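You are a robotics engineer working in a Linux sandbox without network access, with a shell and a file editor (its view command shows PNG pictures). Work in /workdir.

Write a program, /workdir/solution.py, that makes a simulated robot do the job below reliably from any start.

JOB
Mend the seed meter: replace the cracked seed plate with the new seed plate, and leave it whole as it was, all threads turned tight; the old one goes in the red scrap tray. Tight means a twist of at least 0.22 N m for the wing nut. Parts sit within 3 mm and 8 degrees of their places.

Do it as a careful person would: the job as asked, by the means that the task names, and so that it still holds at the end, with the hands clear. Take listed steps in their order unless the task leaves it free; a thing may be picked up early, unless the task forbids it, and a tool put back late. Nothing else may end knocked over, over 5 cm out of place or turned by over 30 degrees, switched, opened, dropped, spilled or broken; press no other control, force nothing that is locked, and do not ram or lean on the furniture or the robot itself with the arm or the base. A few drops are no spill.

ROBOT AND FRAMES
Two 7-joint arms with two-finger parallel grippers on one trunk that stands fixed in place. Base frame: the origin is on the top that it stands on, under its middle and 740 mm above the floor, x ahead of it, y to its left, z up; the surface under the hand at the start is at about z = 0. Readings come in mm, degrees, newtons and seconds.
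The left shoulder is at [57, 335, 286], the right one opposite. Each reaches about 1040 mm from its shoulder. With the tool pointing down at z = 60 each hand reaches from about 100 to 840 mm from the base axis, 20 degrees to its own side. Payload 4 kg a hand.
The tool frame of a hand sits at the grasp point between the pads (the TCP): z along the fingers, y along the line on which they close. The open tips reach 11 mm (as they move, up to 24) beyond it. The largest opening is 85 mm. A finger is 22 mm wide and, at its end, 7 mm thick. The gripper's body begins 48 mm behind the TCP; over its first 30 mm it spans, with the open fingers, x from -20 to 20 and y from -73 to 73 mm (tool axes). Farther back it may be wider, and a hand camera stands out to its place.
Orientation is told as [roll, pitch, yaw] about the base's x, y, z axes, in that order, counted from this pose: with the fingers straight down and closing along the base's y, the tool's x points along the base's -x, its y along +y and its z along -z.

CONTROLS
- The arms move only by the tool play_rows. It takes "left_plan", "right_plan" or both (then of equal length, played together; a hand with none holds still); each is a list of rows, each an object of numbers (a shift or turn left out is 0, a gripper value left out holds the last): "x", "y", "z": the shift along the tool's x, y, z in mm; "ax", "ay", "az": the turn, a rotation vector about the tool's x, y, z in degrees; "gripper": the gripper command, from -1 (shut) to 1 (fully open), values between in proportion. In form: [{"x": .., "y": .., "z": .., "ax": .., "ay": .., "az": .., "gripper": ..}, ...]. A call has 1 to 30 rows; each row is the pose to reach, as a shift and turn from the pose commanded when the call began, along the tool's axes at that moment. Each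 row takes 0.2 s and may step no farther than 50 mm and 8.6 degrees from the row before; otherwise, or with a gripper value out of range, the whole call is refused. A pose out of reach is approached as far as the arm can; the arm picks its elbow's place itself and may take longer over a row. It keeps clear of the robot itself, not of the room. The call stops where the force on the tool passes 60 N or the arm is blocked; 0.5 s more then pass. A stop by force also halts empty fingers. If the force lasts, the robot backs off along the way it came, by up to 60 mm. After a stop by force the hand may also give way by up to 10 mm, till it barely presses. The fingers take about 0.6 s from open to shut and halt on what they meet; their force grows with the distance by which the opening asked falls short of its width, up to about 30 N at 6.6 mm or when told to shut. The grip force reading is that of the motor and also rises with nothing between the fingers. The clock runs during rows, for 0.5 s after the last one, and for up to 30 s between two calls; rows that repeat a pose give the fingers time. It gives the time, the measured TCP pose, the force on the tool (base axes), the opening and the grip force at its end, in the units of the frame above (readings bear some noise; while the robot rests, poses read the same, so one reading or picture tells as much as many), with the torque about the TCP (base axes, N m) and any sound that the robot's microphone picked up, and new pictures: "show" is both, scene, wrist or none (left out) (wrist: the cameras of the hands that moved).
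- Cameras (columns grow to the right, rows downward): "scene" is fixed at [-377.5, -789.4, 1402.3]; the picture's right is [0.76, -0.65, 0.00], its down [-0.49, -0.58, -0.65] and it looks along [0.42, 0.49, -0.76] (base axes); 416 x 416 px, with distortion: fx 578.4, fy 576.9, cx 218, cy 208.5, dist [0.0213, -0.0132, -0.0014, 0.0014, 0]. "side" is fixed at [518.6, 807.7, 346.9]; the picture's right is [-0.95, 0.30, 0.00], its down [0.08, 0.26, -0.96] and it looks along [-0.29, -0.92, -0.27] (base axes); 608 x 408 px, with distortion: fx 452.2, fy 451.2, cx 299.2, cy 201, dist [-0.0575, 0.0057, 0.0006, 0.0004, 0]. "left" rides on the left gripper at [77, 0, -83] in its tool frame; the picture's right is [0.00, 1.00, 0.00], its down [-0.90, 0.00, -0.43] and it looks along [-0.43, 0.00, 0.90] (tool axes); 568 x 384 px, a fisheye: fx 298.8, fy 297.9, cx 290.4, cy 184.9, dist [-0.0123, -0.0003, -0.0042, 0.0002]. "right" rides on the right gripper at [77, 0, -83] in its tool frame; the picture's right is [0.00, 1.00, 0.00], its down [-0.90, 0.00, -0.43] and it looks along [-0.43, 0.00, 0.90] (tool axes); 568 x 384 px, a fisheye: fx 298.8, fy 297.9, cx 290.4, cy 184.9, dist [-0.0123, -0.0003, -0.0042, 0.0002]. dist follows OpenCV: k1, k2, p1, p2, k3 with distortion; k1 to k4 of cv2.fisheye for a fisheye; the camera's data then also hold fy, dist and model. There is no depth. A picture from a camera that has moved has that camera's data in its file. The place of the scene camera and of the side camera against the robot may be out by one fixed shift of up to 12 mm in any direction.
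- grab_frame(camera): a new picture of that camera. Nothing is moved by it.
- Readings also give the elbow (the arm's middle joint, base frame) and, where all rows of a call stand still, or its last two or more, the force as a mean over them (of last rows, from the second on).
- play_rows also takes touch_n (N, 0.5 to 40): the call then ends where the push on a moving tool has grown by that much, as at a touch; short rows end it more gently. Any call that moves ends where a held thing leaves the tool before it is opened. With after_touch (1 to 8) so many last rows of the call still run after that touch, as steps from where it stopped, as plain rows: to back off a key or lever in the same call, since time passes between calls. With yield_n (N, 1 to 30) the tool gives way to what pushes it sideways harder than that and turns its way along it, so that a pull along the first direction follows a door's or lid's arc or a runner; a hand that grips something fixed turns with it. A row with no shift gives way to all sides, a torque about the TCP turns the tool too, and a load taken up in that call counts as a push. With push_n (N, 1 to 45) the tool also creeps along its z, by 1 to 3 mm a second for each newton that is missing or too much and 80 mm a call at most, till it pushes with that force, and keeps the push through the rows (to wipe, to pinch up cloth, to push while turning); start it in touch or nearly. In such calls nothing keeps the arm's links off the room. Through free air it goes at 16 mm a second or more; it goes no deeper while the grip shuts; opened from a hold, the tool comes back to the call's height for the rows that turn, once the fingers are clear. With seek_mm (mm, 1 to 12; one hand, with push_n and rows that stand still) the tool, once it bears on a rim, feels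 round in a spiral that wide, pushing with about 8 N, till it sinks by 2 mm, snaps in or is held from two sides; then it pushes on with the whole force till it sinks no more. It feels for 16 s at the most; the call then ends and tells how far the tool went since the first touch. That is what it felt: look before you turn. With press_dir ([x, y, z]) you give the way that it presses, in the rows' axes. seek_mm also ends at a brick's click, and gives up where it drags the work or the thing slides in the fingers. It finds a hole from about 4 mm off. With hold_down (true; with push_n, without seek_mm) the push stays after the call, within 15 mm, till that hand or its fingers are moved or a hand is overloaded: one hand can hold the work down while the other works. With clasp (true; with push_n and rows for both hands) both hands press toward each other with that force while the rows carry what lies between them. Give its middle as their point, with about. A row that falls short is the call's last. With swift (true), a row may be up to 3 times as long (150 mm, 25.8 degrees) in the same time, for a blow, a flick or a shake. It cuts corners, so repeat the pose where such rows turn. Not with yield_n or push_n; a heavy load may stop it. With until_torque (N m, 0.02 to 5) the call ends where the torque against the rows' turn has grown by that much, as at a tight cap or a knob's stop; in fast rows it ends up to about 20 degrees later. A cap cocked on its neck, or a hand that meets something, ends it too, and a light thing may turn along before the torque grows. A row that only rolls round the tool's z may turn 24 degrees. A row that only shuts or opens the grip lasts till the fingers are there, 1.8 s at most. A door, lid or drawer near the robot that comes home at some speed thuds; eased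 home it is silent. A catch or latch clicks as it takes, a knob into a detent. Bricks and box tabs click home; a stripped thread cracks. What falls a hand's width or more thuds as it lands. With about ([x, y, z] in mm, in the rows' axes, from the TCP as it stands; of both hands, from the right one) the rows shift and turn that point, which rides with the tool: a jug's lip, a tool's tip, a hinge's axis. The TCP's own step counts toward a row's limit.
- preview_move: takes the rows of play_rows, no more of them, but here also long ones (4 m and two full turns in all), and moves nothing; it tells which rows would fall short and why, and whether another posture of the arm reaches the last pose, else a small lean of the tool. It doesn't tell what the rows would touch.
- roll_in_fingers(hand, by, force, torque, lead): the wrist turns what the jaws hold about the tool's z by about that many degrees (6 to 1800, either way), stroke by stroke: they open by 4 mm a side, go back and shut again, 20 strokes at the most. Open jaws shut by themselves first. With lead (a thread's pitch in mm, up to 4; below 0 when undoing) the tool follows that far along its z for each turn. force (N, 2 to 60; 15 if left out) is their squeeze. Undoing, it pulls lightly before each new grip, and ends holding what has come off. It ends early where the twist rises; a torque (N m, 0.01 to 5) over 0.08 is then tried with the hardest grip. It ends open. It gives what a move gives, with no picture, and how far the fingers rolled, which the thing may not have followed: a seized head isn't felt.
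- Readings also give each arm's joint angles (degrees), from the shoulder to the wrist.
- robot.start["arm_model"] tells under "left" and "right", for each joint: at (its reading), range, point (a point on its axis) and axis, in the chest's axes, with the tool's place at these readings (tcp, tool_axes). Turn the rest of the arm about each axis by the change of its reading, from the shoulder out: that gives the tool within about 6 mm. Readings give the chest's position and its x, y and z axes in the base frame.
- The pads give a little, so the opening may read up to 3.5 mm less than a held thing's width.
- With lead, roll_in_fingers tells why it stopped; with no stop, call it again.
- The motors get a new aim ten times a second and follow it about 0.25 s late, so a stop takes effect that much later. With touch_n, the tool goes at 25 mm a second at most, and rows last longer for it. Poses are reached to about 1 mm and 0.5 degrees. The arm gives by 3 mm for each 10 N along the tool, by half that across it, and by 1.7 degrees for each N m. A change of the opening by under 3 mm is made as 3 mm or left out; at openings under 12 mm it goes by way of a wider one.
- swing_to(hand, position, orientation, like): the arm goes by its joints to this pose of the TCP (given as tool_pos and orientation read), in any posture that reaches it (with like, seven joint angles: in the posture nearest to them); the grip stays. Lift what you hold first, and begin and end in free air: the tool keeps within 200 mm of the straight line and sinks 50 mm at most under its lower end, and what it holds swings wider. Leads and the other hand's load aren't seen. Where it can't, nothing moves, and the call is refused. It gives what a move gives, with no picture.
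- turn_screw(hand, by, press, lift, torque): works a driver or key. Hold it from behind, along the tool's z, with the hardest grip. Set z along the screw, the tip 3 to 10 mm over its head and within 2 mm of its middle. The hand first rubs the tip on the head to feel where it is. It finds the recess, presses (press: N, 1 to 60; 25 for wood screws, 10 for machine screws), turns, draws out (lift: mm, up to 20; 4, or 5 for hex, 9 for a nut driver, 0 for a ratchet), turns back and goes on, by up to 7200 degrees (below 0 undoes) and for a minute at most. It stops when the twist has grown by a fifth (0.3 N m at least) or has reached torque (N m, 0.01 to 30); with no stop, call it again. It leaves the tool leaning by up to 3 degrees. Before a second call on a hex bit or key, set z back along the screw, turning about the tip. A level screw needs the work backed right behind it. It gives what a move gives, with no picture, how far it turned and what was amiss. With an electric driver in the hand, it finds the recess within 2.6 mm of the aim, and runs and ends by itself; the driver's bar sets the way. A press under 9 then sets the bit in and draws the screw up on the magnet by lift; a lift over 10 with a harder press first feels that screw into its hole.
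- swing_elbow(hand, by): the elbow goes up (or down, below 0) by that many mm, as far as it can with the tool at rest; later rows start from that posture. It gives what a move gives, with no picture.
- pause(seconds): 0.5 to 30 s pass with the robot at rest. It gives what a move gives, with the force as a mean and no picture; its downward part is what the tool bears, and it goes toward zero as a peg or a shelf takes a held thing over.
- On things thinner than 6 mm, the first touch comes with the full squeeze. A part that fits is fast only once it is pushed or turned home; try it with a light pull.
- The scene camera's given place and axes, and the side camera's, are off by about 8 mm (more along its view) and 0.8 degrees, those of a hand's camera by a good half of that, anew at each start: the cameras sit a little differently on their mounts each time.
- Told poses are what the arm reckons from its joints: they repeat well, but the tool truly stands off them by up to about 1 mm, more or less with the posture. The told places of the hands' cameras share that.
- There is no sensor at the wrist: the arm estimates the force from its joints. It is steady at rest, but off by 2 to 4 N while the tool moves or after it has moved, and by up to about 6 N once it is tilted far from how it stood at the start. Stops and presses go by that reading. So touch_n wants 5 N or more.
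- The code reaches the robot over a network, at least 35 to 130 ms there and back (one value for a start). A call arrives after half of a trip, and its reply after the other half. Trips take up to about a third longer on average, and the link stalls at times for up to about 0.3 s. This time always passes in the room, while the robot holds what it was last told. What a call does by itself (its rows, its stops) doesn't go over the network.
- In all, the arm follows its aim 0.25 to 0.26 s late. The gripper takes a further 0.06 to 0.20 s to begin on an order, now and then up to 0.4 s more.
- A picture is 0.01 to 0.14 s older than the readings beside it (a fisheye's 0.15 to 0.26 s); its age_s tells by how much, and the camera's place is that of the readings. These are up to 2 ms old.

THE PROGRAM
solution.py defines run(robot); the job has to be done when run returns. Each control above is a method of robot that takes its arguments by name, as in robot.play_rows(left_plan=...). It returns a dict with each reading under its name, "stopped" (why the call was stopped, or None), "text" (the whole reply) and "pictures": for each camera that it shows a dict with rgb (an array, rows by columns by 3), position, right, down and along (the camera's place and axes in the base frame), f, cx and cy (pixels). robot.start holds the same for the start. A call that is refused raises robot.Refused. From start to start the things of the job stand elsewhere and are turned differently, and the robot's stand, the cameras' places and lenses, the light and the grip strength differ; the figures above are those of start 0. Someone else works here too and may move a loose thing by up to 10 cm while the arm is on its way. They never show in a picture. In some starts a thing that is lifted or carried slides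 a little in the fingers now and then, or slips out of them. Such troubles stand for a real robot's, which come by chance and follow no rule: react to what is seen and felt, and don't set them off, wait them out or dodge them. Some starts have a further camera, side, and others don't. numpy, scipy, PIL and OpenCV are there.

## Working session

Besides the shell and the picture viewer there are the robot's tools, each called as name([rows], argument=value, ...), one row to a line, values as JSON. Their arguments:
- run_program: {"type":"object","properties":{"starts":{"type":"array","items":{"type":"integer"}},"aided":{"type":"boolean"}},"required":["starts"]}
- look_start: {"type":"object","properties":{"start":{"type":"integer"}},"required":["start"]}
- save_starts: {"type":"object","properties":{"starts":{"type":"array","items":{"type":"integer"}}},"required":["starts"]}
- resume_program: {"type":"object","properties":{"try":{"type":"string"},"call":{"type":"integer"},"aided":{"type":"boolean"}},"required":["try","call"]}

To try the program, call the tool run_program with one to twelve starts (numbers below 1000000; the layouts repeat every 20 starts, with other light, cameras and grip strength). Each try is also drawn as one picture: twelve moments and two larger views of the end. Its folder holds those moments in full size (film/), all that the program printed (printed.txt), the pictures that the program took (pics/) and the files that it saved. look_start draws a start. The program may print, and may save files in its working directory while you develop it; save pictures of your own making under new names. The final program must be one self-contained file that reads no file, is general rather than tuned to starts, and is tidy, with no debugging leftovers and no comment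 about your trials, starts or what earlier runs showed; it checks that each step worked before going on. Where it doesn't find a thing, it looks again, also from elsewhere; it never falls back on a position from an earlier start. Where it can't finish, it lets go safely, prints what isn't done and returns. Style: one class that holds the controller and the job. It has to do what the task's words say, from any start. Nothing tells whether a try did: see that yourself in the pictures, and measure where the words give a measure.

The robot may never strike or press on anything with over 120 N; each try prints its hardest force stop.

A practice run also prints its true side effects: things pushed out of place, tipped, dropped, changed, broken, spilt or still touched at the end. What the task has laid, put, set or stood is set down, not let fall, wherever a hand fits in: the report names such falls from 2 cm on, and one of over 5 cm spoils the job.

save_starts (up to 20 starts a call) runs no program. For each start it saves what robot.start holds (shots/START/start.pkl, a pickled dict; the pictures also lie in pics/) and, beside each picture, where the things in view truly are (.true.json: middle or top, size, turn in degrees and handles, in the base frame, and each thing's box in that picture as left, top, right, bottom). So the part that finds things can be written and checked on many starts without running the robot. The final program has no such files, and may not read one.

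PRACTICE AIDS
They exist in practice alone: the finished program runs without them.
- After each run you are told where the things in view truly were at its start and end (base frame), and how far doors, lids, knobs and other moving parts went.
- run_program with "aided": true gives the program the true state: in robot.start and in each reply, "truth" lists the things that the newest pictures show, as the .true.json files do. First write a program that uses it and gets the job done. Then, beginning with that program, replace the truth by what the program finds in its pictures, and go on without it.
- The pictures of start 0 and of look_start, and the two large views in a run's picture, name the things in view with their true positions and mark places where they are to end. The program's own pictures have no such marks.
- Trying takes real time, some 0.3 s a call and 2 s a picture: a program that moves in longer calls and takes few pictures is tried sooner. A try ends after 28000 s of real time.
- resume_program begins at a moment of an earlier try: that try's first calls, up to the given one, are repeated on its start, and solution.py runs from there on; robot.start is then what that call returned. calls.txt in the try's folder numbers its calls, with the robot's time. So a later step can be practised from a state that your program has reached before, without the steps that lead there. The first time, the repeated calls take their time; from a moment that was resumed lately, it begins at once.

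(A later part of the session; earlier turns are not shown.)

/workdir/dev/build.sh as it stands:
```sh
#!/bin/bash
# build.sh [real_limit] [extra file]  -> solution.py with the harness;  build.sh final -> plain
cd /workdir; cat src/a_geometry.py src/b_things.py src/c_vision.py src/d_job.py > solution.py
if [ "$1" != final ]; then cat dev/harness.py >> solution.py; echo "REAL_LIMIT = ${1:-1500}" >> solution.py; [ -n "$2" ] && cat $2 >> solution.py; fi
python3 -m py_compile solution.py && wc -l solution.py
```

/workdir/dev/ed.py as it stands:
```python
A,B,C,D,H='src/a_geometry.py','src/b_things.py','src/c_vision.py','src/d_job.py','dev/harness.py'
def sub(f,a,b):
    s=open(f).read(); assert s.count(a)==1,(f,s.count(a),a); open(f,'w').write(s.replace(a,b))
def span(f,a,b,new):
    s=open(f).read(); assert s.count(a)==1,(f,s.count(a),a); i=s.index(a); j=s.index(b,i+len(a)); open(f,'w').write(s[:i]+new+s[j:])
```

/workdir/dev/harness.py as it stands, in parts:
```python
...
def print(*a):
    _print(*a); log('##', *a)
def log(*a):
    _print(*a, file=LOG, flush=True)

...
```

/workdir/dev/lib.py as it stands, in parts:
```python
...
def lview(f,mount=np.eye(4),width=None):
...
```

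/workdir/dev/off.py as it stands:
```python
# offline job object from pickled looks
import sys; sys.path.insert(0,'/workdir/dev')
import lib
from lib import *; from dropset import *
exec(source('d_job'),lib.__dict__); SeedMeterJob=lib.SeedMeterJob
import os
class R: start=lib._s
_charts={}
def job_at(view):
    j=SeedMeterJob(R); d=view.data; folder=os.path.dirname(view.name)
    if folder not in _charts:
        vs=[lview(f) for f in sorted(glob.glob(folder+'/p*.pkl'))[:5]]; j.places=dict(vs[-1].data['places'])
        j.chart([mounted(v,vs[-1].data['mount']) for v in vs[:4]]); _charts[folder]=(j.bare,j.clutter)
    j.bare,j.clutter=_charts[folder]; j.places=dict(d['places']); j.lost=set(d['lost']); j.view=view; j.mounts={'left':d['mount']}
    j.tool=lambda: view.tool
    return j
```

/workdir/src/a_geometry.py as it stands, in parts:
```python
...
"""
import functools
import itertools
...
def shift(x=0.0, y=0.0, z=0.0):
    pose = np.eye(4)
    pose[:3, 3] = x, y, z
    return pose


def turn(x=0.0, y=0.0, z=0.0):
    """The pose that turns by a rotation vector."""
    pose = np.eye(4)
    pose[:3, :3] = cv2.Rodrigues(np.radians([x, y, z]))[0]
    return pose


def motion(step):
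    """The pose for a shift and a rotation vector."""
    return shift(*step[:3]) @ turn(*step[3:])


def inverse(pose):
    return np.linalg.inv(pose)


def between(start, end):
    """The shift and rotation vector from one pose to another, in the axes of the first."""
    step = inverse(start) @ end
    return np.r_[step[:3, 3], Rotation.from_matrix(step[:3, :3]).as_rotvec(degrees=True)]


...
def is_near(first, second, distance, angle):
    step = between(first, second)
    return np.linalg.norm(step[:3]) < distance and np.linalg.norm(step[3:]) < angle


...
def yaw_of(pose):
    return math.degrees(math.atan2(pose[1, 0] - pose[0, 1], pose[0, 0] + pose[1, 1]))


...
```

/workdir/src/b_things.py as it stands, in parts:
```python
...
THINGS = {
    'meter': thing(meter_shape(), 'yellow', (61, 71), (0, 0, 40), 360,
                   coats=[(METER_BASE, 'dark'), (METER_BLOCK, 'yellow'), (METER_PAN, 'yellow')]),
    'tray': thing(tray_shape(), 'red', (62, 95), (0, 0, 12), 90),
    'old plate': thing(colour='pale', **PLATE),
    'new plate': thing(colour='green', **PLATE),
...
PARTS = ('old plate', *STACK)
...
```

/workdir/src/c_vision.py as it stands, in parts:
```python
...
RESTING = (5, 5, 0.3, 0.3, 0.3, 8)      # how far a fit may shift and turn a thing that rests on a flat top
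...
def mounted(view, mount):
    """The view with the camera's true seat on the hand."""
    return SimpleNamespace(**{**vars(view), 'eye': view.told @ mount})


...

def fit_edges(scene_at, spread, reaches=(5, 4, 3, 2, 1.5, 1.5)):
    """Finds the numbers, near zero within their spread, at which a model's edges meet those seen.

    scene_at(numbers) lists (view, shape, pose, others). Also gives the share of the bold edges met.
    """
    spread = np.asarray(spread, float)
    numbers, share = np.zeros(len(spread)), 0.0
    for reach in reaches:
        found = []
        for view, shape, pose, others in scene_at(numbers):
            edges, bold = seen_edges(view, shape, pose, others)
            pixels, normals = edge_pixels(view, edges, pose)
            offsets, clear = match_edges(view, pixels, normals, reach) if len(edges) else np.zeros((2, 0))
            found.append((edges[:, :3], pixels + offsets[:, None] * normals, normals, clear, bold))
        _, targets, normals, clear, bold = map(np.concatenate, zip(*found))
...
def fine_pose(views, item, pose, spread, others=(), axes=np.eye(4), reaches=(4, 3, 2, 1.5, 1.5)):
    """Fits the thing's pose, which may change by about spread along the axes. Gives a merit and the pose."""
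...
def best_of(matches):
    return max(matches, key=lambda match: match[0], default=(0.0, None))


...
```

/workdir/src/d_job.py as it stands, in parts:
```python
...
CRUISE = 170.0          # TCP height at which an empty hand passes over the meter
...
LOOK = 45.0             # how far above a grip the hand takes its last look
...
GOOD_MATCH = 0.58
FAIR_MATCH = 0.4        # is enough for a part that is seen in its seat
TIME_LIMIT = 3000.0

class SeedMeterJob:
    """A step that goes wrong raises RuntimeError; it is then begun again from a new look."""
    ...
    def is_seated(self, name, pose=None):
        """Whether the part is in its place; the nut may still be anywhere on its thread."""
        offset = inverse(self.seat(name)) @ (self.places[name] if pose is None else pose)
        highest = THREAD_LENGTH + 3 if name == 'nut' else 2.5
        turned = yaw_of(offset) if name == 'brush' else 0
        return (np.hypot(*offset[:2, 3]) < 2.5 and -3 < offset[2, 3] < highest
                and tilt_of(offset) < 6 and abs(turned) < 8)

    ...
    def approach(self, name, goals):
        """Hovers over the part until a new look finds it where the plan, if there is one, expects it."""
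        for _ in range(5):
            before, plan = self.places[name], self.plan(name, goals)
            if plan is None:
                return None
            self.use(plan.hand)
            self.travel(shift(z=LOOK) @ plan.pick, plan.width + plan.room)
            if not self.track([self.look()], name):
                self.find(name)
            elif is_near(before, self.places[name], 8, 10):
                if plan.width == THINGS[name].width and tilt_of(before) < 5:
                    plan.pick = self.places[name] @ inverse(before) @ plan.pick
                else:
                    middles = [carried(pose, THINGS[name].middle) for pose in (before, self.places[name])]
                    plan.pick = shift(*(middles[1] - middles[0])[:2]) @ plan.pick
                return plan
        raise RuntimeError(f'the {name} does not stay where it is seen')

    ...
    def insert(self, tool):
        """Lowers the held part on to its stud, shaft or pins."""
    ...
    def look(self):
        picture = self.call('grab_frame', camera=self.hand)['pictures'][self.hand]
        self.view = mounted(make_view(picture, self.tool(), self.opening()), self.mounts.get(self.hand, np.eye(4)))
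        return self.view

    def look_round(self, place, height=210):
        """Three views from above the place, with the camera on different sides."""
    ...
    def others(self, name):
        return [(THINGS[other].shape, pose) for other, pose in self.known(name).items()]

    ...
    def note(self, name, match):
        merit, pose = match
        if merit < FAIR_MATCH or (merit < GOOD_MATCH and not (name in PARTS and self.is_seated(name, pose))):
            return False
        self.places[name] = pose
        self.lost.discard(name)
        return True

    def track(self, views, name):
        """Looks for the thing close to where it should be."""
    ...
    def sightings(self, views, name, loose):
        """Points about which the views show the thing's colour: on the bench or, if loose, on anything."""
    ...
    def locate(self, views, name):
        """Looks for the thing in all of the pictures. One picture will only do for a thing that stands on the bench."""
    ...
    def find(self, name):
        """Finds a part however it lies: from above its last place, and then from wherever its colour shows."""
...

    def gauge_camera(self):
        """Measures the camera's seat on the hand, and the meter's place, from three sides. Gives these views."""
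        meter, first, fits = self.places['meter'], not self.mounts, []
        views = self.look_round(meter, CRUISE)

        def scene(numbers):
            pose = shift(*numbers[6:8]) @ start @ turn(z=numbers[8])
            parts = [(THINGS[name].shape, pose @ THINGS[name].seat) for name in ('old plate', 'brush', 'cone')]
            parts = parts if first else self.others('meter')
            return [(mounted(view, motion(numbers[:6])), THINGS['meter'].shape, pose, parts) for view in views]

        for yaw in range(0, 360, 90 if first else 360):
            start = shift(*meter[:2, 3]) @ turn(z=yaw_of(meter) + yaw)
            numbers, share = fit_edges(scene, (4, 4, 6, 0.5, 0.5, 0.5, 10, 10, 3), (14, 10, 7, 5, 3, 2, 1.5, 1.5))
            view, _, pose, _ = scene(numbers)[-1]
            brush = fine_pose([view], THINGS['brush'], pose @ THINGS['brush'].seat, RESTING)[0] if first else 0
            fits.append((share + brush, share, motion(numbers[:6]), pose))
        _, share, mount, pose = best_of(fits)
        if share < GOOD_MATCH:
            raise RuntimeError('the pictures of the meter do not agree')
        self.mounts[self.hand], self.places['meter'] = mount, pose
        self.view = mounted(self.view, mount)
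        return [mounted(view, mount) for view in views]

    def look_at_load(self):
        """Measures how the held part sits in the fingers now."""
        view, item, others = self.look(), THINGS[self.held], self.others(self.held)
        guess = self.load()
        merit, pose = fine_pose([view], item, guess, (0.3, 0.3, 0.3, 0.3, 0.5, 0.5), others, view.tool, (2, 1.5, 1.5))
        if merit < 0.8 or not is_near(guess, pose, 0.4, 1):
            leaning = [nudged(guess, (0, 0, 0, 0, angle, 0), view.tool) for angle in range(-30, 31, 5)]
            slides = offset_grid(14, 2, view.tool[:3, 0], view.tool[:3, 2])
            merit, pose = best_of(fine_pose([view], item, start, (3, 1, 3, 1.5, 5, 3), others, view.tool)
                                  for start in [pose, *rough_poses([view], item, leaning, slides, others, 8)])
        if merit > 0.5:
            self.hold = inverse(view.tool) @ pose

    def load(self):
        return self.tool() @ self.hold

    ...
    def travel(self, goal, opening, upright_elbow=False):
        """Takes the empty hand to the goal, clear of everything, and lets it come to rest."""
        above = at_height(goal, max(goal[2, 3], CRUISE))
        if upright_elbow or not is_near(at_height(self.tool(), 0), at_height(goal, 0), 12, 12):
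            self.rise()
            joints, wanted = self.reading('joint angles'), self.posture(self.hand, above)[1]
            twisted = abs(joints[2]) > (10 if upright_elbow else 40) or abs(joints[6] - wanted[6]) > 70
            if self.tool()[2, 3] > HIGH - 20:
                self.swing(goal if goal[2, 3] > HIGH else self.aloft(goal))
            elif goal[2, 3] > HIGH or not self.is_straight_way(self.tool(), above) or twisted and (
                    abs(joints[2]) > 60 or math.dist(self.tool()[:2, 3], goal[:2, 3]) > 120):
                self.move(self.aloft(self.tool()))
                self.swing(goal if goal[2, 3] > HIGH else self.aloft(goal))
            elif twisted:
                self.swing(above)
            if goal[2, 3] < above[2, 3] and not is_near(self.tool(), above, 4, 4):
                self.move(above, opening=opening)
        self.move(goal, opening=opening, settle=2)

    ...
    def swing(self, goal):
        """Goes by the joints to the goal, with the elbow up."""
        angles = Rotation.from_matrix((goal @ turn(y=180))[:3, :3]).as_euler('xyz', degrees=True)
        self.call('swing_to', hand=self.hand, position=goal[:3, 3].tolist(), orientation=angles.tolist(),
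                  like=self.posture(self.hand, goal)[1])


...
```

```bash
cd /workdir; cp -r src src_bak_0845; cat > /tmp/e.py <<'EOF'
import sys; sys.path.insert(0,'/workdir/dev')
from ed import *
span(D,"    def gauge_camera(self):","    def look_at_load(self):",'''    def gauge_camera(self):
        """Measures the camera's seat on the hand, and the meter's place, from three sides. Gives these views."""
        meter, first = self.places['meter'], not self.mounts
        views = self.look_round(meter, CRUISE)
        middles = self.sightings(views, 'meter', False)[:first] or [meter[:3, 3]]

        def fit(start, mount):
            def scene(numbers):
                pose = shift(*numbers[6:8]) @ start @ turn(z=numbers[8])
                parts = [(THINGS[name].shape, pose @ THINGS[name].seat) for name in ('old plate', 'brush', 'cone')]
                return [(mounted(view, mount @ motion(numbers[:6])), THINGS['meter'].shape, pose,
                         parts if first else self.others('meter')) for view in views]

            numbers, share = fit_edges(scene, (4, 4, 6, 0.5, 0.5, 0.5, 10, 10, 3), (14, 10, 7, 5, 3, 2, 1.5, 1.5))
            view, _, pose, _ = scene(numbers)[-1]
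            brush = fine_pose([view], THINGS['brush'], pose @ THINGS['brush'].seat, RESTING)[0] if first else 0
            return share + brush / 4, share, pose, mount @ motion(numbers[:6])

        best = best_of(fit(shift(*middles[0][:2]) @ turn(z=yaw_of(meter) + yaw), shift(z=depth))
                       for yaw in range(0, 360, 90 if first else 360) for depth in (-10, 0, 10))
        _, share, pose, mount = best_of([best, fit(*best[2:])])
        if share < FAIR_SHARE:
            raise RuntimeError('the pictures of the meter do not agree')
        self.mounts[self.hand], self.places['meter'] = mount, pose
        self.view = mounted(self.view, mount)
        return [mounted(view, mount) for view in views]

''')
sub(D,"if share < FAIR_SHARE","if share < GOOD_MATCH")
sub(D,"""            if not self.track([self.look()], name):
                self.find(name)
            elif is_near(before""","""            if not (self.track([self.look()], name) or self.is_seated(name)):
                self.find(name)
            elif is_near(before""")
sub(D,"""            elif twisted:
                self.swing(above)
""","""            elif twisted:
                with contextlib.suppress(RuntimeError):     # the straight way is open in any case
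                    self.swing(above)
""")
sub(A,"import functools","import contextlib\nimport functools")
EOF
python3 /tmp/e.py
cat > dev/g3.py <<'EOF'
# discover + gauge robustness under made-up mount errors, with the real job code
import sys; sys.path.insert(0,'/workdir/dev')
from off import *
rng=np.random.default_rng(int(sys.argv[1]))
def trial(folder,n):
    L=open(folder+'/log.txt').read().split('\n'); i=[k for k,l in enumerate(L) if l.startswith('   gauge')][0]
    calls=[int(l.split()[0]) for l in L[:i] if 'LOOK gauge_camera' in l][-3:]
    wide=[int(l.split()[0]) for l in L[:i] if 'LOOK discover' in l][:1]
    nxt=[int(l.split()[0]) for l in L[i:] if ' LOOK ' in l][0]; d=pickle.load(open(f'{folder}/p{nxt:03d}.pkl','rb'))
    true_mount,true_meter=d['mount'],d['places']['meter']
    base=[lview(f'{folder}/p{c:03d}.pkl') for c in wide+calls]
    for _ in range(n):
        e=rng.normal(size=6)*[4.5,4.5,9,.4,.4,.3]; m=rng.normal(size=3)*[8,8,1.5]
        views=[SimpleNamespace(**{**vars(v),'told':v.told@true_mount@inverse(motion(e))}) for v in base]; views=[mounted(v,np.eye(4)) for v in views]
        j=SeedMeterJob(R); t=time.time(); merits=[]; note=j.note
        j.note=lambda name,match:(merits.append(match[0]),note(name,match))[1]
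        ok=j.locate(views[:1],'meter'); e1=j.places['meter'][:3,3]-true_meter[:3,3] if ok else None
        j.places['meter']=shift(m[0],m[1])@true_meter@turn(z=m[2]+90*rng.integers(4)); j.look_round=lambda *a: views[1:]; j.view=views[-1]
        try: j.gauge_camera(); r=between(motion(e),j.mounts['left']); r2=between(true_meter,j.places['meter']); s=f'{abs(r[:3]).max():.2f} {abs(r[3:]).max():.2f} {abs(r2[:3]).max():.2f} {abs(r2[3:]).max():.2f}'
        except RuntimeError: s='FAIL'
        print(folder[5:], e[:3].round(0), f'wide {merits[0]:.2f}', None if e1 is None else e1.round(0), s, f'{time.time()-t:.1f}s', flush=True)
for f in sys.argv[3:]: trial(f,int(sys.argv[2]))
EOF
export OMP_NUM_THREADS=1; (timeout 550 python3 dev/g3.py 1 2 runs/021_* runs/021_start22 runs/021_start22 runs/021_start23 runs/021_start33 > v/g2a.txt 2>&1 & timeout 550 python3 dev/g3.py 2 3 runs/020_* > v/g2b.txt 2>&1; wait); cat v/g2a.txt v/g2b.txt
```

```text
021_start11 [2. 4. 3.] wide 0.73 [-9. -6.  0.] 0.77 0.16 0.01 0.08 4.9s
021_start11 [ 0.  2. -7.] wide 0.69 [ 0.  4. -0.] 0.44 0.23 0.03 0.24 4.9s
021_start12 [-1.  0. -2.] wide 0.84 [ 4. -0.  0.] 1.39 0.79 0.13 0.89 3.3s
021_start12 [  1.  10. -10.] wide 0.60 [-10.  -8.  -0.] FAIL 4.5s
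021_start16 [  1.   0. -11.] wide 0.60 [-2. -0. -0.] 0.19 0.24 0.03 0.25 5.1s
021_start16 [3. 4. 3.] wide 0.70 [-7. -5.  0.] 0.25 0.19 0.03 0.20 5.0s
021_start21 [-0. -6. -3.] wide 0.87 [4. 0. 0.] 0.59 0.23 0.04 0.25 3.4s
021_start21 [ 3. -7.  2.] wide 0.76 [10. -2.  0.] 0.12 0.03 0.01 0.03 4.7s
021_start22 [-2. -7. -1.] wide 0.78 [ 6. -3.  0.] 0.68 0.16 0.02 0.16 4.5s
021_start22 [-3. -0.  4.] wide 0.56 None 0.45 0.14 0.02 0.13 4.5s
021_start23 [-10.  -1.   0.] wide 0.76 [-5.  9.  0.] 1.15 0.31 0.03 0.32 4.5s
021_start23 [  2.  -4. -14.] wide 0.46 None FAIL 4.4s
021_start24 [ 0.  0. -6.] wide 0.66 [ 3.  6. -0.] 0.24 0.25 0.00 0.25 4.7s
021_start24 [ 11.  -5. -11.] wide 0.43 None FAIL 4.6s
021_start25 [ 1. -1. -8.] wide 0.84 [-0.  3. -0.] 0.58 0.19 0.03 0.23 3.0s
021_start25 [-0.  2. -4.] wide 0.93 [-3. -1. -0.] 0.36 0.08 0.01 0.02 2.9s
021_start26 [-5. -4. -4.] wide 0.82 [ 9. 10. -0.] 0.36 0.18 0.03 0.22 3.0s
021_start26 [-3.  1.  6.] wide 0.56 None 1.70 0.41 0.01 0.23 4.5s
021_start28 [ 0. -0.  2.] wide 0.70 [-8. -3.  0.] 0.35 0.19 0.03 0.21 4.7s
021_start28 [ 1. -4. 26.] wide 0.42 None 0.47 0.10 0.01 0.01 4.8s
021_start33 [-2.  6.  9.] wide 0.54 None FAIL 4.5s
021_start33 [  8.   9. -10.] wide 0.52 None FAIL 4.8s
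021_start37 [-1.  2. -6.] wide 0.87 [-1.  3. -0.] 0.50 0.10 0.00 0.05 3.5s
021_start37 [ 0. -1.  7.] wide 0.58 None 0.43 0.20 0.01 0.19 4.6s
021_start22 [-5. -3.  3.] wide 0.64 [4. 5. 0.] 0.19 0.70 0.04 0.73 4.7s
021_start22 [-3. -5.  1.] wide 0.73 [4. 1. 0.] 0.43 0.65 0.04 0.68 4.7s
021_start22 [ 3. -2.  3.] wide 0.66 [ 1. -4.  0.] 1.01 0.24 0.02 0.00 4.7s
021_start22 [ 0.  2. -2.] wide 0.84 [-5. -4.  0.] 0.22 0.69 0.05 0.71 3.1s
021_start23 [ 0. -0.  8.] wide 0.51 None 0.48 0.13 0.02 0.10 4.6s
021_start23 [  4.  -0. -16.] wide 0.39 None 0.41 0.21 0.02 0.24 4.6s
021_start33 [ 2.  1. -6.] wide 0.69 [-7. -0. -0.] 0.46 0.19 0.03 0.16 4.7s
021_start33 [ 1. -4.  6.] wide 0.54 None 0.75 0.18 0.03 0.14 5.0s
020_start0 [ 1. -2. -4.] wide 0.84 [-7. -8. -0.] 0.27 0.06 0.00 0.01 3.3s
020_start0 [ 4. -1. -3.] wide 0.87 [-2. -6. -0.] 0.54 0.12 0.00 0.04 3.2s
020_start0 [-4.  4.  2.] wide 0.74 [-3.  3.  0.] 0.96 0.42 0.05 0.49 4.8s
020_start13 [-7.  4.  1.] wide 0.69 [1. 3. 0.] 1.00 0.23 0.01 0.09 4.8s
020_start13 [-5. -2.  2.] wide 0.69 [8. 7. 0.] 0.88 0.26 0.03 0.28 5.2s
020_start13 [-8.  5.  9.] wide 0.54 None 0.49 0.28 0.03 0.28 4.8s
020_start15 [ 1. -1. -7.] wide 0.76 [ 6. -0. -0.] 0.19 0.08 0.01 0.07 5.3s
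020_start15 [-11.   5.   1.] wide 0.79 [-0. 10.  0.] FAIL 4.4s
020_start15 [-4.  8.  3.] wide 0.76 [-7.  3.  0.] 0.69 0.23 0.04 0.26 4.5s
020_start17 [-4.  1. 10.] wide 0.49 None 1.44 0.38 0.03 0.44 4.5s
020_start17 [ 0. -2. -6.] wide 0.84 [-0.  5. -0.] 0.22 0.27 0.02 0.27 3.0s
020_start17 [11.  1. -4.] wide 0.84 [ 6. -7. -0.] 1.42 0.44 0.03 0.50 3.0s
020_start2 [ 4. -1. -9.] wide 0.76 [ 9. -6. -0.] 0.70 0.15 0.01 0.08 4.6s
020_start2 [ 4. -3. -5.] wide 0.87 [ 2.  2. -0.] 0.94 0.22 0.02 0.15 3.0s
020_start2 [-4.  2. -4.] wide 0.88 [ 7.  4. -0.] 1.13 0.24 0.01 0.02 3.0s
020_start3 [ 2. -7.  6.] wide 0.54 None 0.59 0.25 0.02 0.29 4.5s
020_start3 [-4. -2.  0.] wide 0.84 [0. 2. 0.] 0.42 0.08 0.01 0.04 2.9s
020_start3 [ -1. -10.   7.] wide 0.57 None 0.18 0.23 0.01 0.25 4.4s
020_start5 [ 1.  2. -8.] wide 0.78 [ 3. -3. -0.] 0.84 0.48 0.05 0.56 4.5s
020_start5 [-5. -4.  1.] wide 0.73 [ 3. -2.  0.] 1.14 0.28 0.02 0.24 4.9s
020_start5 [ 1.  4. -2.] wide 0.84 [-6. -5.  0.] 0.41 0.49 0.05 0.49 3.8s
020_start6 [ 2. -3.  8.] wide 0.53 None 0.54 0.12 0.00 0.08 4.7s
020_start6 [6. 1. 1.] wide 0.79 [-2. -9.  0.] 0.49 0.13 0.01 0.17 4.8s
020_start6 [-6. 10.  7.] wide 0.73 [-12.  12.   0.] FAIL 4.6s
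020_start7 [ 5. -3. -4.] wide 0.84 [ 13. -13.   0.] FAIL 3.1s
020_start7 [ -3.  -6. -14.] wide 0.43 None 0.41 0.10 0.02 0.05 4.6s
020_start7 [-8. -2.  7.] wide 0.63 [-1.  3.  0.] 1.40 0.47 0.09 0.56 4.7s
020_start8 [ 4. -3. -7.] wide 0.91 [ 4. -1. -0.] 1.36 0.35 0.05 0.31 3.2s
020_start8 [ -2.  -6. -14.] wide 0.47 None 0.39 0.09 0.00 0.05 4.7s
020_start8 [ 3. -3. 13.] wide 0.43 None 1.30 0.35 0.05 0.41 4.5s
```

```bash
cd /workdir; cat > /tmp/e.py <<'EOF'
import sys; sys.path.insert(0,'/workdir/dev')
from ed import *
span(D,"    def gauge_camera(self):","    def look_at_load(self):",'''    def gauge_camera(self):
        """Measures the camera's seat on the hand, and the meter's place, from three sides. Gives these views."""
        meter, first = self.places['meter'], not self.mounts
        views = self.look_round(meter, CRUISE)
        seen = np.array([(self.sightings([view], 'meter', False) or [meter[:3, 3]])[0][:2] for view in views])
        middle = seen.mean(axis=0) if first else meter[:2, 3]
        aside = np.mean([(middle - point) @ view.eye[:2, :3] for view, point in zip(views, seen)], axis=0)

        def scene(numbers):
            pose = shift(*numbers[6:8]) @ start @ turn(z=numbers[8])
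            parts = [(THINGS[name].shape, pose @ THINGS[name].seat) for name in ('old plate', 'brush', 'cone')]
            parts = parts if first else self.others('meter')
            return [(mounted(view, motion(numbers[:6])), THINGS['meter'].shape, pose, parts) for view in views]

        fits = []
        for yaw, depth in itertools.product(range(0, 360, 90 if first else 360), (-10, 0, 10)):
            start = shift(*middle) @ turn(z=yaw_of(meter) + yaw)
            numbers, share = fit_edges(scene, (4, 4, 6, 0.5, 0.5, 0.5, 10, 10, 3), (12, 9, 7, 5, 3, 2, 1.5, 1.5),
                                       np.r_[aside + [0, 0, depth], np.zeros(6)])
            view, _, pose, _ = scene(numbers)[-1]
            brush = fine_pose([view], THINGS['brush'], pose @ THINGS['brush'].seat, RESTING)[0] if first else 0
            fits.append((share + brush / 2, share, motion(numbers[:6]), pose))
        _, share, mount, pose = best_of(fits)
        if share < GOOD_MATCH:
            raise RuntimeError('the pictures of the meter do not agree')
        self.mounts[self.hand], self.places['meter'] = mount, pose
        self.view = mounted(self.view, mount)
        return [mounted(view, mount) for view in views]

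''')
sub(C,"def fit_edges(scene_at, spread, reaches=(5, 4, 3, 2, 1.5, 1.5)):","def fit_edges(scene_at, spread, reaches, guess=0.0):")
sub(C,"numbers, share = np.zeros(len(spread)), 0.0","numbers, share = np.zeros(len(spread)) + guess, 0.0")
sub(D,"""        if merit < FAIR_MATCH or (merit < GOOD_MATCH and not (name in PARTS and self.is_seated(name, pose))):
            return False
""","""        seated = pose is not None and name in PARTS and self.is_seated(name, pose)
        if merit < (ROUGH_MATCH if name == 'meter' else FAIR_MATCH if seated else GOOD_MATCH):
            return False
""")
sub(D,"TIME_LIMIT = 3000.0","ROUGH_MATCH = 0.3       # is enough for the first sight of the meter, before the camera is gauged\nTIME_LIMIT = 3000.0")
EOF
python3 /tmp/e.py
export OMP_NUM_THREADS=1; (timeout 550 python3 dev/g3.py 1 2 runs/021_* runs/021_start22 runs/021_start22 runs/021_start23 runs/021_start33 > v/g2a.txt 2>&1 & timeout 550 python3 dev/g3.py 2 3 runs/020_* > v/g2b.txt 2>&1; wait); cat v/g2a.txt v/g2b.txt | awk '{$1=$1};1' | sed 's/0[0-9]*_start//' | paste - - | cut -c1-170
```

```text
11 [2. 4. 3.] wide 0.73 [-9. -6. 0.] 0.78 0.16 0.01 0.08 4.9s	11 [ 0. 2. -7.] wide 0.69 [ 0. 4. -0.] 0.44 0.23 0.02 0.24 4.8s
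12 [-1. 0. -2.] wide 0.84 [ 4. -0. 0.] 1.40 0.79 0.13 0.88 3.1s	12 [ 1. 10. -10.] wide 0.60 [-10. -8. -0.] 1.14 0.28 0.03 0.14 4.5s
16 [ 1. 0. -11.] wide 0.60 [-2. -0. -0.] 0.09 0.24 0.03 0.26 4.5s	16 [3. 4. 3.] wide 0.70 [-7. -5. 0.] 0.16 0.18 0.03 0.18 4.4s
21 [-0. -6. -3.] wide 0.87 [4. 0. 0.] 0.62 0.26 0.05 0.27 3.1s	21 [ 3. -7. 2.] wide 0.76 [10. -2. 0.] 0.52 0.10 0.03 0.06 5.3s
22 [-2. -7. -1.] wide 0.78 [ 6. -3. 0.] 1.20 0.28 0.02 0.09 5.0s	22 [-3. -0. 4.] wide 0.56 [ 2. -3. 0.] 0.60 0.14 0.03 0.01 5.9s
23 [-10. -1. 0.] wide 0.76 [-5. 9. 0.] 1.16 0.31 0.03 0.31 5.4s	23 [ 2. -4. -14.] wide 0.46 [11. 1. -0.] 0.76 0.18 0.02 0.12 5.2s
24 [ 0. 0. -6.] wide 0.66 [ 3. 6. -0.] 0.26 0.25 0.00 0.25 5.1s	24 [ 11. -5. -11.] wide 0.43 [ 8. -4. -0.] 0.98 0.24 0.01 0.17 5.3s
25 [ 1. -1. -8.] wide 0.84 [-0. 3. -0.] 0.61 0.18 0.03 0.22 3.5s	25 [-0. 2. -4.] wide 0.93 [-3. -1. -0.] 0.34 0.08 0.01 0.01 3.5s
26 [-5. -4. -4.] wide 0.82 [ 9. 10. -0.] 0.31 0.19 0.02 0.21 3.6s	26 [-3. 1. 6.] wide 0.56 [ 1. -7. 0.] 1.71 0.41 0.01 0.23 5.8s
28 [ 0. -0. 2.] wide 0.70 [-8. -3. 0.] 0.87 0.19 0.04 0.19 5.7s	28 [ 1. -4. 26.] wide 0.42 [-0. 5. 0.] 0.79 0.17 0.02 0.03 5.4s
33 [-2. 6. 9.] wide 0.54 [-19. -3. 0.] 0.57 0.47 0.07 0.47 5.2s	33 [ 8. 9. -10.] wide 0.52 [-8. -4. -0.] 1.60 0.38 0.04 0.12 7.5s
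37 [-1. 2. -6.] wide 0.87 [-1. 3. -0.] 0.50 0.10 0.00 0.05 4.3s	37 [ 0. -1. 7.] wide 0.58 [-0. -2. 0.] 0.43 0.20 0.01 0.19 7.3s
22 [-5. -3. 3.] wide 0.64 [4. 5. 0.] 0.14 0.66 0.03 0.74 7.5s	22 [-3. -5. 1.] wide 0.73 [4. 1. 0.] 0.81 0.60 0.03 0.72 7.5s
22 [ 3. -2. 3.] wide 0.66 [ 1. -4. 0.] 1.01 0.24 0.02 0.00 6.1s	22 [ 0. 2. -2.] wide 0.84 [-5. -4. 0.] 0.38 0.64 0.04 0.72 3.4s
23 [ 0. -0. 8.] wide 0.51 [-2. 1. 0.] 0.48 0.13 0.02 0.12 5.3s	23 [ 4. -0. -16.] wide 0.39 [ 4. -4. -0.] 0.52 0.21 0.03 0.25 5.2s
33 [ 2. 1. -6.] wide 0.69 [-7. -0. -0.] 0.60 0.20 0.03 0.15 5.0s	33 [ 1. -4. 6.] wide 0.54 [10. -4. 0.] 0.98 0.22 0.03 0.16 5.7s
0 [ 1. -2. -4.] wide 0.84 [-7. -8. -0.] 0.85 0.20 0.01 0.10 3.1s	0 [ 4. -1. -3.] wide 0.87 [-2. -6. -0.] 0.38 0.08 0.00 0.04 3.1s
0 [-4. 4. 2.] wide 0.74 [-3. 3. 0.] 0.96 0.42 0.05 0.49 4.6s	13 [-7. 4. 1.] wide 0.69 [1. 3. 0.] 0.99 0.23 0.01 0.09 4.5s
13 [-5. -2. 2.] wide 0.69 [8. 7. 0.] 0.88 0.26 0.03 0.28 4.8s	13 [-8. 5. 9.] wide 0.54 [-7. 4. 0.] 0.49 0.28 0.03 0.29 4.5s
15 [ 1. -1. -7.] wide 0.76 [ 6. -0. -0.] 0.19 0.08 0.01 0.07 4.5s	15 [-11. 5. 1.] wide 0.79 [-0. 10. 0.] 0.99 0.36 0.06 0.43 4.6s
15 [-4. 8. 3.] wide 0.76 [-7. 3. 0.] 0.70 0.23 0.04 0.26 5.1s	17 [-4. 1. 10.] wide 0.49 [-7. -2. 0.] 1.44 0.38 0.03 0.43 5.1s
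17 [ 0. -2. -6.] wide 0.84 [-0. 5. -0.] 0.21 0.27 0.02 0.27 3.8s	17 [11. 1. -4.] wide 0.84 [ 6. -7. -0.] 1.79 0.47 0.03 0.43 3.6s
2 [ 4. -1. -9.] wide 0.76 [ 9. -6. -0.] 0.69 0.15 0.02 0.08 5.2s	2 [ 4. -3. -5.] wide 0.87 [ 2. 2. -0.] 1.42 0.31 0.01 0.14 3.6s
2 [-4. 2. -4.] wide 0.88 [ 7. 4. -0.] 1.10 0.24 0.01 0.02 3.3s	3 [ 2. -7. 6.] wide 0.54 [ 4. -11. 0.] 0.87 0.23 0.03 0.27 5.4s
3 [-4. -2. 0.] wide 0.84 [0. 2. 0.] 0.44 0.09 0.01 0.04 3.6s	3 [ -1. -10. 7.] wide 0.57 [ 9. -1. 0.] 0.59 0.23 0.00 0.24 5.4s
5 [ 1. 2. -8.] wide 0.78 [ 3. -3. -0.] 0.82 0.48 0.06 0.56 5.7s	5 [-5. -4. 1.] wide 0.73 [ 3. -2. 0.] 1.12 0.28 0.02 0.23 5.6s
5 [ 1. 4. -2.] wide 0.84 [-6. -5. 0.] 0.40 0.49 0.05 0.49 3.5s	6 [ 2. -3. 8.] wide 0.53 [ 1. -9. 0.] 0.52 0.13 0.01 0.07 6.9s
6 [6. 1. 1.] wide 0.79 [-2. -9. 0.] 0.47 0.13 0.01 0.17 7.3s	6 [-6. 10. 7.] wide 0.73 [-12. 12. 0.] 1.06 0.24 0.02 0.27 5.7s
7 [ 5. -3. -4.] wide 0.84 [ 13. -13. 0.] 1.39 0.32 0.03 0.08 4.0s	7 [ -3. -6. -14.] wide 0.43 [ 9. 4. -0.] 0.41 0.10 0.02 0.06 5.6s
7 [-8. -2. 7.] wide 0.63 [-1. 3. 0.] 1.38 0.47 0.09 0.56 5.5s	8 [ 4. -3. -7.] wide 0.91 [ 4. -1. -0.] 1.36 0.35 0.05 0.31 3.7s
8 [ -2. -6. -14.] wide 0.47 [ 4. 3. -0.] 0.56 0.13 0.01 0.01 5.7s	8 [ 3. -3. 13.] wide 0.43 [ 2. -1. 0.] 1.32 0.36 0.06 0.39 5.6s
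```

```bash
cd /workdir; dev/build.sh 2400
```

```text
1674 solution.py
```

run_program(starts=[40,41,42,43,44,45,46,47,48,49,50,51])

```text
start 40: the program ran to its end; ended at 577 s after 279 calls; force stops 0; side effects: none; picture: runs/022_start40/film.png
truly, at the start (base frame, mm): seed plate middle [243.0, 304.0, 11.0], turned 145.0 degrees; cut-off brush middle [355.0, 50.0, 51.0], turned -90.0 degrees; hub cone middle [290.0, 50.0, 68.0], turned -90.0 degrees; wing nut middle [290.0, 50.0, 89.0], turned -90.0 degrees; cracked seed plate middle [290.0, 50.0, 47.0], turned -90.0 degrees; red scrap tray top [310.0, -240.0, 4.0], turned -90.0 degrees; leaflet middle [601.0, -11.0, 133.0], turned -91.0 degrees; red scrap tray middle [310.0, -240.0, 13.0], turned -90.0 degrees
truly, at the end (base frame, mm): seed plate middle [291.0, 50.0, 47.0], turned 150.0 degrees; cut-off brush middle [354.0, 50.0, 51.0], turned -90.0 degrees; hub cone middle [290.0, 49.0, 68.0], turned -91.0 degrees; wing nut middle [290.0, 50.0, 89.0], turned -13.0 degrees; cracked seed plate middle [312.0, -242.0, 15.0], turned -90.0 degrees; red scrap tray top [310.0, -240.0, 4.0], turned -90.0 degrees; leaflet middle [601.0, -11.0, 133.0], turned -91.0 degrees
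proof -0.00
proof 0.00
proof 0.33
proof 0.54
The seed meter is mended.
sim 577.0 real 962 calls 279

start 41: the program ran to its end; ended at 492 s after 258 calls; force stops 0; side effects: none; picture: runs/022_start41/film.png
truly, at the start (base frame, mm): seed plate middle [240.0, 218.0, 11.0], turned -43.0 degrees; cut-off brush middle [354.0, 0.0, 51.0], turned -90.0 degrees; hub cone middle [290.0, 0.0, 68.0], turned -90.0 degrees; wing nut middle [290.0, 0.0, 89.0], turned -90.0 degrees; cracked seed plate middle [290.0, 0.0, 47.0], turned -90.0 degrees; red scrap tray top [310.0, -290.0, 4.0], turned -90.0 degrees; leaflet middle [562.0, -122.0, 133.0], turned -90.0 degrees; red scrap tray middle [310.0, -290.0, 13.0], turned -90.0 degrees
truly, at the end (base frame, mm): seed plate middle [290.0, 0.0, 47.0], turned -30.0 degrees; cut-off brush middle [354.0, 0.0, 51.0], turned -90.0 degrees; hub cone middle [291.0, 0.0, 68.0], turned -91.0 degrees; wing nut middle [290.0, 0.0, 89.0], turned -19.0 degrees; cracked seed plate middle [311.0, -292.0, 15.0], turned -90.0 degrees; red scrap tray top [310.0, -290.0, 4.0], turned -90.0 degrees
proof 0.24
proof 0.38
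proof 0.33
proof 0.78
The seed meter is mended.
sim 491.7 real 890 calls 258

start 42: the program ran to its end; ended at 608 s after 300 calls; force stops 0; side effects: none; picture: runs/022_start42/film.png
truly, at the start (base frame, mm): seed plate middle [242.0, 229.0, 11.0], turned 110.0 degrees; cut-off brush middle [354.0, 0.0, 51.0], turned -90.0 degrees; hub cone middle [290.0, 0.0, 68.0], turned -90.0 degrees; wing nut middle [290.0, 0.0, 89.0], turned -90.0 degrees; cracked seed plate middle [290.0, 0.0, 47.0], turned -90.0 degrees; red scrap tray top [310.0, -290.0, 4.0], turned -90.0 degrees; leaflet middle [592.0, -61.0, 133.0], turned -84.0 degrees; red scrap tray middle [310.0, -290.0, 13.0], turned -90.0 degrees; oil bottle middle [665.0, -500.0, 109.0], turned -84.0 degrees
truly, at the end (base frame, mm): seed plate middle [290.0, 0.0, 47.0], turned 89.0 degrees; cut-off brush middle [354.0, 0.0, 51.0], turned -90.0 degrees; hub cone middle [289.0, -1.0, 68.0], turned -96.0 degrees; wing nut middle [290.0, 0.0, 89.0], turned 30.0 degrees; cracked seed plate middle [312.0, -290.0, 15.0], turned -91.0 degrees; red scrap tray top [310.0, -290.0, 4.0], turned -90.0 degrees
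take off the wing nut: the nut slipped out of the fingers
take off the wing nut: the nut slipped out of the fingers
take off the wing nut: the nut slipped out of the fingers
proof 0.36
proof 0.50
The seed meter is mended.
sim 608.2 real 991 calls 300

start 43: the program ran to its end; ended at 316 s after 153 calls; force stops 0; side effects: none; picture: runs/022_start43/film.png
truly, at the start (base frame, mm): seed plate middle [129.0, 171.0, 11.0], turned -16.0 degrees; cut-off brush middle [354.0, -50.0, 51.0], turned -90.0 degrees; hub cone middle [290.0, -50.0, 68.0], turned -90.0 degrees; wing nut middle [290.0, -50.0, 89.0], turned -90.0 degrees; cracked seed plate middle [290.0, -50.0, 47.0], turned -90.0 degrees; red scrap tray top [310.0, -340.0, 4.0], turned -90.0 degrees; red scrap tray middle [310.0, -340.0, 13.0], turned -90.0 degrees; leaflet middle [572.0, -138.0, 133.0], turned -78.0 degrees; oil bottle middle [665.0, -550.0, 109.0], turned -84.0 degrees; squeeze bottle middle [642.0, -670.0, 86.0], turned -71.0 degrees
truly, at the end (base frame, mm): seed plate middle [129.0, 171.0, 11.0], turned -16.0 degrees; cut-off brush middle [147.0, -27.0, 8.0], turned -30.0 degrees; hub cone middle [263.0, 122.0, 10.0], turned -90.0 degrees; wing nut middle [347.0, 121.0, 11.0], turned 67.0 degrees; cracked seed plate middle [290.0, -50.0, 47.0], turned -90.0 degrees; red scrap tray top [310.0, -340.0, 4.0], turned -90.0 degrees
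take off the brush: the brush met something on the way down
take off the brush: the brush met something on the way down
take off the brush: the brush met something on the way down
take off the brush: the brush met something on the way down
take off the brush: the brush met something on the way down
take off the brush: the brush met something on the way down
take off the brush: the brush met something on the way down
take off the brush: the brush met something on the way down
take off the brush: the brush met something on the way down
take off the brush: the brush met something on the way down
take off the brush: the brush met something on the way down
take off the brush: the brush met something on the way down
Not done: take off the brush, put the cracked plate in the scrap tray, fit the new plate, fit the brush, fit the cone, put on and tighten the wing nut, check the work
sim 316.1 real 593 calls 153

start 44: the program ran to its end; ended at 606 s after 285 calls; force stops 0; side effects: none; picture: runs/022_start44/film.png
truly, at the start (base frame, mm): seed plate middle [72.0, 144.0, 11.0], turned 119.0 degrees; cut-off brush middle [304.0, -50.0, 51.0], turned -90.0 degrees; hub cone middle [240.0, -50.0, 68.0], turned -90.0 degrees; wing nut middle [240.0, -50.0, 89.0], turned -90.0 degrees; cracked seed plate middle [240.0, -50.0, 47.0], turned -90.0 degrees; red scrap tray top [260.0, -340.0, 4.0], turned -90.0 degrees; leaflet middle [515.0, -56.0, 133.0], turned -77.0 degrees; oil bottle middle [615.0, -550.0, 109.0], turned -84.0 degrees; squeeze bottle middle [592.0, -670.0, 86.0], turned -71.0 degrees; red scrap tray middle [260.0, -340.0, 13.0], turned -90.0 degrees
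truly, at the end (base frame, mm): seed plate middle [240.0, -50.0, 47.0], turned 90.0 degrees; cut-off brush middle [305.0, -50.0, 51.0], turned -90.0 degrees; hub cone middle [239.0, -51.0, 68.0], turned -91.0 degrees; wing nut middle [240.0, -50.0, 89.0], turned -6.0 degrees; cracked seed plate middle [261.0, -341.0, 15.0], turned -90.0 degrees; red scrap tray top [260.0, -340.0, 4.0], turned -90.0 degrees; leaflet middle [515.0, -56.0, 133.0], turned -77.0 degrees
proof 0.46
The seed meter is mended.
sim 605.9 real 973 calls 285

start 45: the program ran to its end; ended at 570 s after 292 calls; force stops 0; side effects: none; picture: runs/022_start45/film.png
truly, at the start (base frame, mm): seed plate middle [328.0, 414.0, 11.0], turned 171.0 degrees; cut-off brush middle [355.0, 50.0, 51.0], turned -90.0 degrees; hub cone middle [290.0, 50.0, 68.0], turned -90.0 degrees; wing nut middle [290.0, 50.0, 89.0], turned -90.0 degrees; cracked seed plate middle [290.0, 50.0, 47.0], turned -90.0 degrees; red scrap tray top [310.0, -240.0, 4.0], turned -90.0 degrees; leaflet middle [548.0, -14.0, 133.0], turned -97.0 degrees; red scrap tray middle [310.0, -240.0, 13.0], turned -90.0 degrees
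truly, at the end (base frame, mm): seed plate middle [291.0, 50.0, 47.0], turned 150.0 degrees; cut-off brush middle [354.0, 49.0, 51.0], turned -90.0 degrees; hub cone middle [289.0, 51.0, 68.0], turned -91.0 degrees; wing nut middle [290.0, 50.0, 89.0], turned 161.0 degrees; cracked seed plate middle [310.0, -241.0, 15.0], turned -90.0 degrees; red scrap tray top [310.0, -240.0, 4.0], turned -90.0 degrees; leaflet middle [548.0, -14.0, 133.0], turned -97.0 degrees
put the cracked plate in the scrap tray: the old plate slipped out of the fingers
proof 0.31
proof 0.25
proof 0.34
proof 0.68
The seed meter is mended.
sim 569.9 real 937 calls 292

start 46: the program ran to its end; ended at 575 s after 275 calls; force stops 0; side effects: none; picture: runs/022_start46/film.png
truly, at the start (base frame, mm): seed plate middle [164.0, 170.0, 11.0], turned -117.0 degrees; cut-off brush middle [354.0, -50.0, 51.0], turned -90.0 degrees; hub cone middle [290.0, -50.0, 68.0], turned -90.0 degrees; wing nut middle [290.0, -50.0, 89.0], turned -90.0 degrees; cracked seed plate middle [290.0, -50.0, 47.0], turned -90.0 degrees; red scrap tray top [310.0, -340.0, 4.0], turned -90.0 degrees; leaflet middle [534.0, 69.0, 133.0], turned -89.0 degrees; red scrap tray middle [310.0, -340.0, 13.0], turned -90.0 degrees
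truly, at the end (base frame, mm): seed plate middle [291.0, -50.0, 47.0], turned -90.0 degrees; cut-off brush middle [354.0, -51.0, 51.0], turned -90.0 degrees; hub cone middle [290.0, -50.0, 68.0], turned -90.0 degrees; wing nut middle [290.0, -50.0, 89.0], turned -10.0 degrees; cracked seed plate middle [312.0, -340.0, 15.0], turned -90.0 degrees; red scrap tray top [310.0, -340.0, 4.0], turned -90.0 degrees; leaflet middle [534.0, 69.0, 133.0], turned -89.0 degrees
proof 0.30
proof 0.24
proof 0.44
The seed meter is mended.
sim 574.6 real 908 calls 275

start 47: the program ran to its end; ended at 518 s after 264 calls; force stops 0; side effects: none; picture: runs/022_start47/film.png
truly, at the start (base frame, mm): seed plate middle [275.0, 247.0, 11.0], turned 3.0 degrees; cut-off brush middle [355.0, 50.0, 51.0], turned -90.0 degrees; hub cone middle [290.0, 50.0, 68.0], turned -90.0 degrees; wing nut middle [290.0, 50.0, 89.0], turned -90.0 degrees; cracked seed plate middle [290.0, 50.0, 47.0], turned -90.0 degrees; red scrap tray top [310.0, -240.0, 4.0], turned -90.0 degrees; leaflet middle [555.0, 83.0, 133.0], turned -77.0 degrees; red scrap tray middle [310.0, -240.0, 13.0], turned -90.0 degrees; oil bottle middle [665.0, -450.0, 109.0], turned -84.0 degrees
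truly, at the end (base frame, mm): seed plate middle [290.0, 50.0, 47.0], turned 30.0 degrees; cut-off brush middle [354.0, 49.0, 51.0], turned -90.0 degrees; hub cone middle [290.0, 51.0, 68.0], turned -96.0 degrees; wing nut middle [290.0, 50.0, 89.0], turned -61.0 degrees; cracked seed plate middle [310.0, -242.0, 15.0], turned -90.0 degrees; red scrap tray top [310.0, -240.0, 4.0], turned -90.0 degrees; leaflet middle [555.0, 83.0, 133.0], turned -77.0 degrees
proof 0.00
proof -0.00
proof 0.37
proof 0.51
The seed meter is mended.
sim 517.9 real 919 calls 264

start 48: the program ran to its end; ended at 508 s after 250 calls; force stops 0; side effects: none; picture: runs/022_start48/film.png
truly, at the start (base frame, mm): seed plate middle [217.0, 417.0, 11.0], turned -12.0 degrees; cut-off brush middle [354.0, 100.0, 51.0], turned -90.0 degrees; hub cone middle [290.0, 100.0, 68.0], turned -90.0 degrees; wing nut middle [290.0, 100.0, 89.0], turned -90.0 degrees; cracked seed plate middle [290.0, 100.0, 47.0], turned -90.0 degrees; red scrap tray top [310.0, -190.0, 4.0], turned -90.0 degrees; oil bottle middle [654.0, 720.0, 109.0], turned -113.0 degrees; red scrap tray middle [310.0, -190.0, 13.0], turned -90.0 degrees; leaflet middle [579.0, 122.0, 133.0], turned -84.0 degrees
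truly, at the end (base frame, mm): seed plate middle [291.0, 100.0, 47.0], turned -30.0 degrees; cut-off brush middle [354.0, 100.0, 51.0], turned -90.0 degrees; hub cone middle [289.0, 100.0, 68.0], turned -90.0 degrees; wing nut middle [290.0, 100.0, 89.0], turned -19.0 degrees; cracked seed plate middle [311.0, -192.0, 15.0], turned -90.0 degrees; red scrap tray top [310.0, -190.0, 4.0], turned -90.0 degrees; leaflet middle [579.0, 122.0, 133.0], turned -84.0 degrees
proof 0.34
proof 0.30
proof 0.35
proof 0.63
The seed meter is mended.
sim 508.1 real 878 calls 250

start 49: the program ran to its end; ended at 516 s after 260 calls; force stops 0; side effects: none; picture: runs/022_start49/film.png
truly, at the start (base frame, mm): seed plate middle [301.0, 266.0, 11.0], turned -122.0 degrees; cut-off brush middle [304.0, 0.0, 51.0], turned -90.0 degrees; hub cone middle [240.0, 0.0, 68.0], turned -90.0 degrees; wing nut middle [240.0, 0.0, 89.0], turned -90.0 degrees; cracked seed plate middle [240.0, 0.0, 47.0], turned -90.0 degrees; red scrap tray top [260.0, -290.0, 4.0], turned -90.0 degrees; leaflet middle [548.0, -62.0, 133.0], turned -84.0 degrees; red scrap tray middle [260.0, -290.0, 13.0], turned -90.0 degrees
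truly, at the end (base frame, mm): seed plate middle [240.0, 0.0, 47.0], turned -150.0 degrees; cut-off brush middle [304.0, 0.0, 51.0], turned -91.0 degrees; hub cone middle [239.0, 0.0, 68.0], turned -91.0 degrees; wing nut middle [240.0, 0.0, 89.0], turned -5.0 degrees; cracked seed plate middle [261.0, -291.0, 15.0], turned -90.0 degrees; red scrap tray top [260.0, -290.0, 4.0], turned -90.0 degrees; leaflet middle [548.0, -62.0, 133.0], turned -84.0 degrees
take off the brush: the brush slipped out of the fingers
proof 0.31
proof 0.36
proof 0.49
The seed meter is mended.
sim 515.8 real 874 calls 260

start 50: the program ran to its end; ended at 591 s after 285 calls; force stops 0; side effects: none; picture: runs/022_start50/film.png
truly, at the start (base frame, mm): seed plate middle [217.0, 289.0, 11.0], turned 101.0 degrees; cut-off brush middle [355.0, 50.0, 51.0], turned -90.0 degrees; hub cone middle [290.0, 50.0, 68.0], turned -90.0 degrees; wing nut middle [290.0, 50.0, 89.0], turned -90.0 degrees; cracked seed plate middle [290.0, 50.0, 47.0], turned -90.0 degrees; red scrap tray top [310.0, -240.0, 4.0], turned -90.0 degrees; leaflet middle [552.0, 163.0, 133.0], turned -72.0 degrees; red scrap tray middle [310.0, -240.0, 13.0], turned -90.0 degrees
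truly, at the end (base frame, mm): seed plate middle [291.0, 50.0, 47.0], turned 90.0 degrees; cut-off brush middle [354.0, 49.0, 51.0], turned -90.0 degrees; hub cone middle [291.0, 49.0, 68.0], turned -90.0 degrees; wing nut middle [290.0, 50.0, 89.0], turned 3.0 degrees; cracked seed plate middle [312.0, -241.0, 15.0], turned -90.0 degrees; red scrap tray top [310.0, -240.0, 4.0], turned -90.0 degrees; red scrap tray middle [310.0, -240.0, 13.0], turned -90.0 degrees
fit the new plate: the fingers missed the new plate
proof -0.03
proof 0.27
proof 0.29
proof 0.57
The seed meter is mended.
sim 590.5 real 982 calls 285

start 51: the program ran to its end; ended at 552 s after 269 calls; force stops 0; side effects: none; picture: runs/022_start51/film.png
truly, at the start (base frame, mm): seed plate middle [244.0, 153.0, 11.0], turned -173.0 degrees; cut-off brush middle [254.0, -50.0, 51.0], turned -90.0 degrees; hub cone middle [190.0, -50.0, 68.0], turned -90.0 degrees; wing nut middle [190.0, -50.0, 89.0], turned -90.0 degrees; cracked seed plate middle [190.0, -50.0, 47.0], turned -90.0 degrees; red scrap tray top [210.0, -340.0, 4.0], turned -90.0 degrees; leaflet middle [472.0, -166.0, 133.0], turned -101.0 degrees; red scrap tray middle [210.0, -340.0, 13.0], turned -90.0 degrees; oil bottle middle [565.0, -550.0, 109.0], turned -84.0 degrees
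truly, at the end (base frame, mm): seed plate middle [190.0, -49.0, 47.0], turned -150.0 degrees; cut-off brush middle [254.0, -49.0, 51.0], turned -90.0 degrees; hub cone middle [190.0, -50.0, 68.0], turned -90.0 degrees; wing nut middle [190.0, -50.0, 89.0], turned -154.0 degrees; cracked seed plate middle [212.0, -339.0, 15.0], turned -90.0 degrees; red scrap tray top [210.0, -340.0, 4.0], turned -90.0 degrees
proof 0.44
The seed meter is mended.
sim 551.9 real 899 calls 269
```

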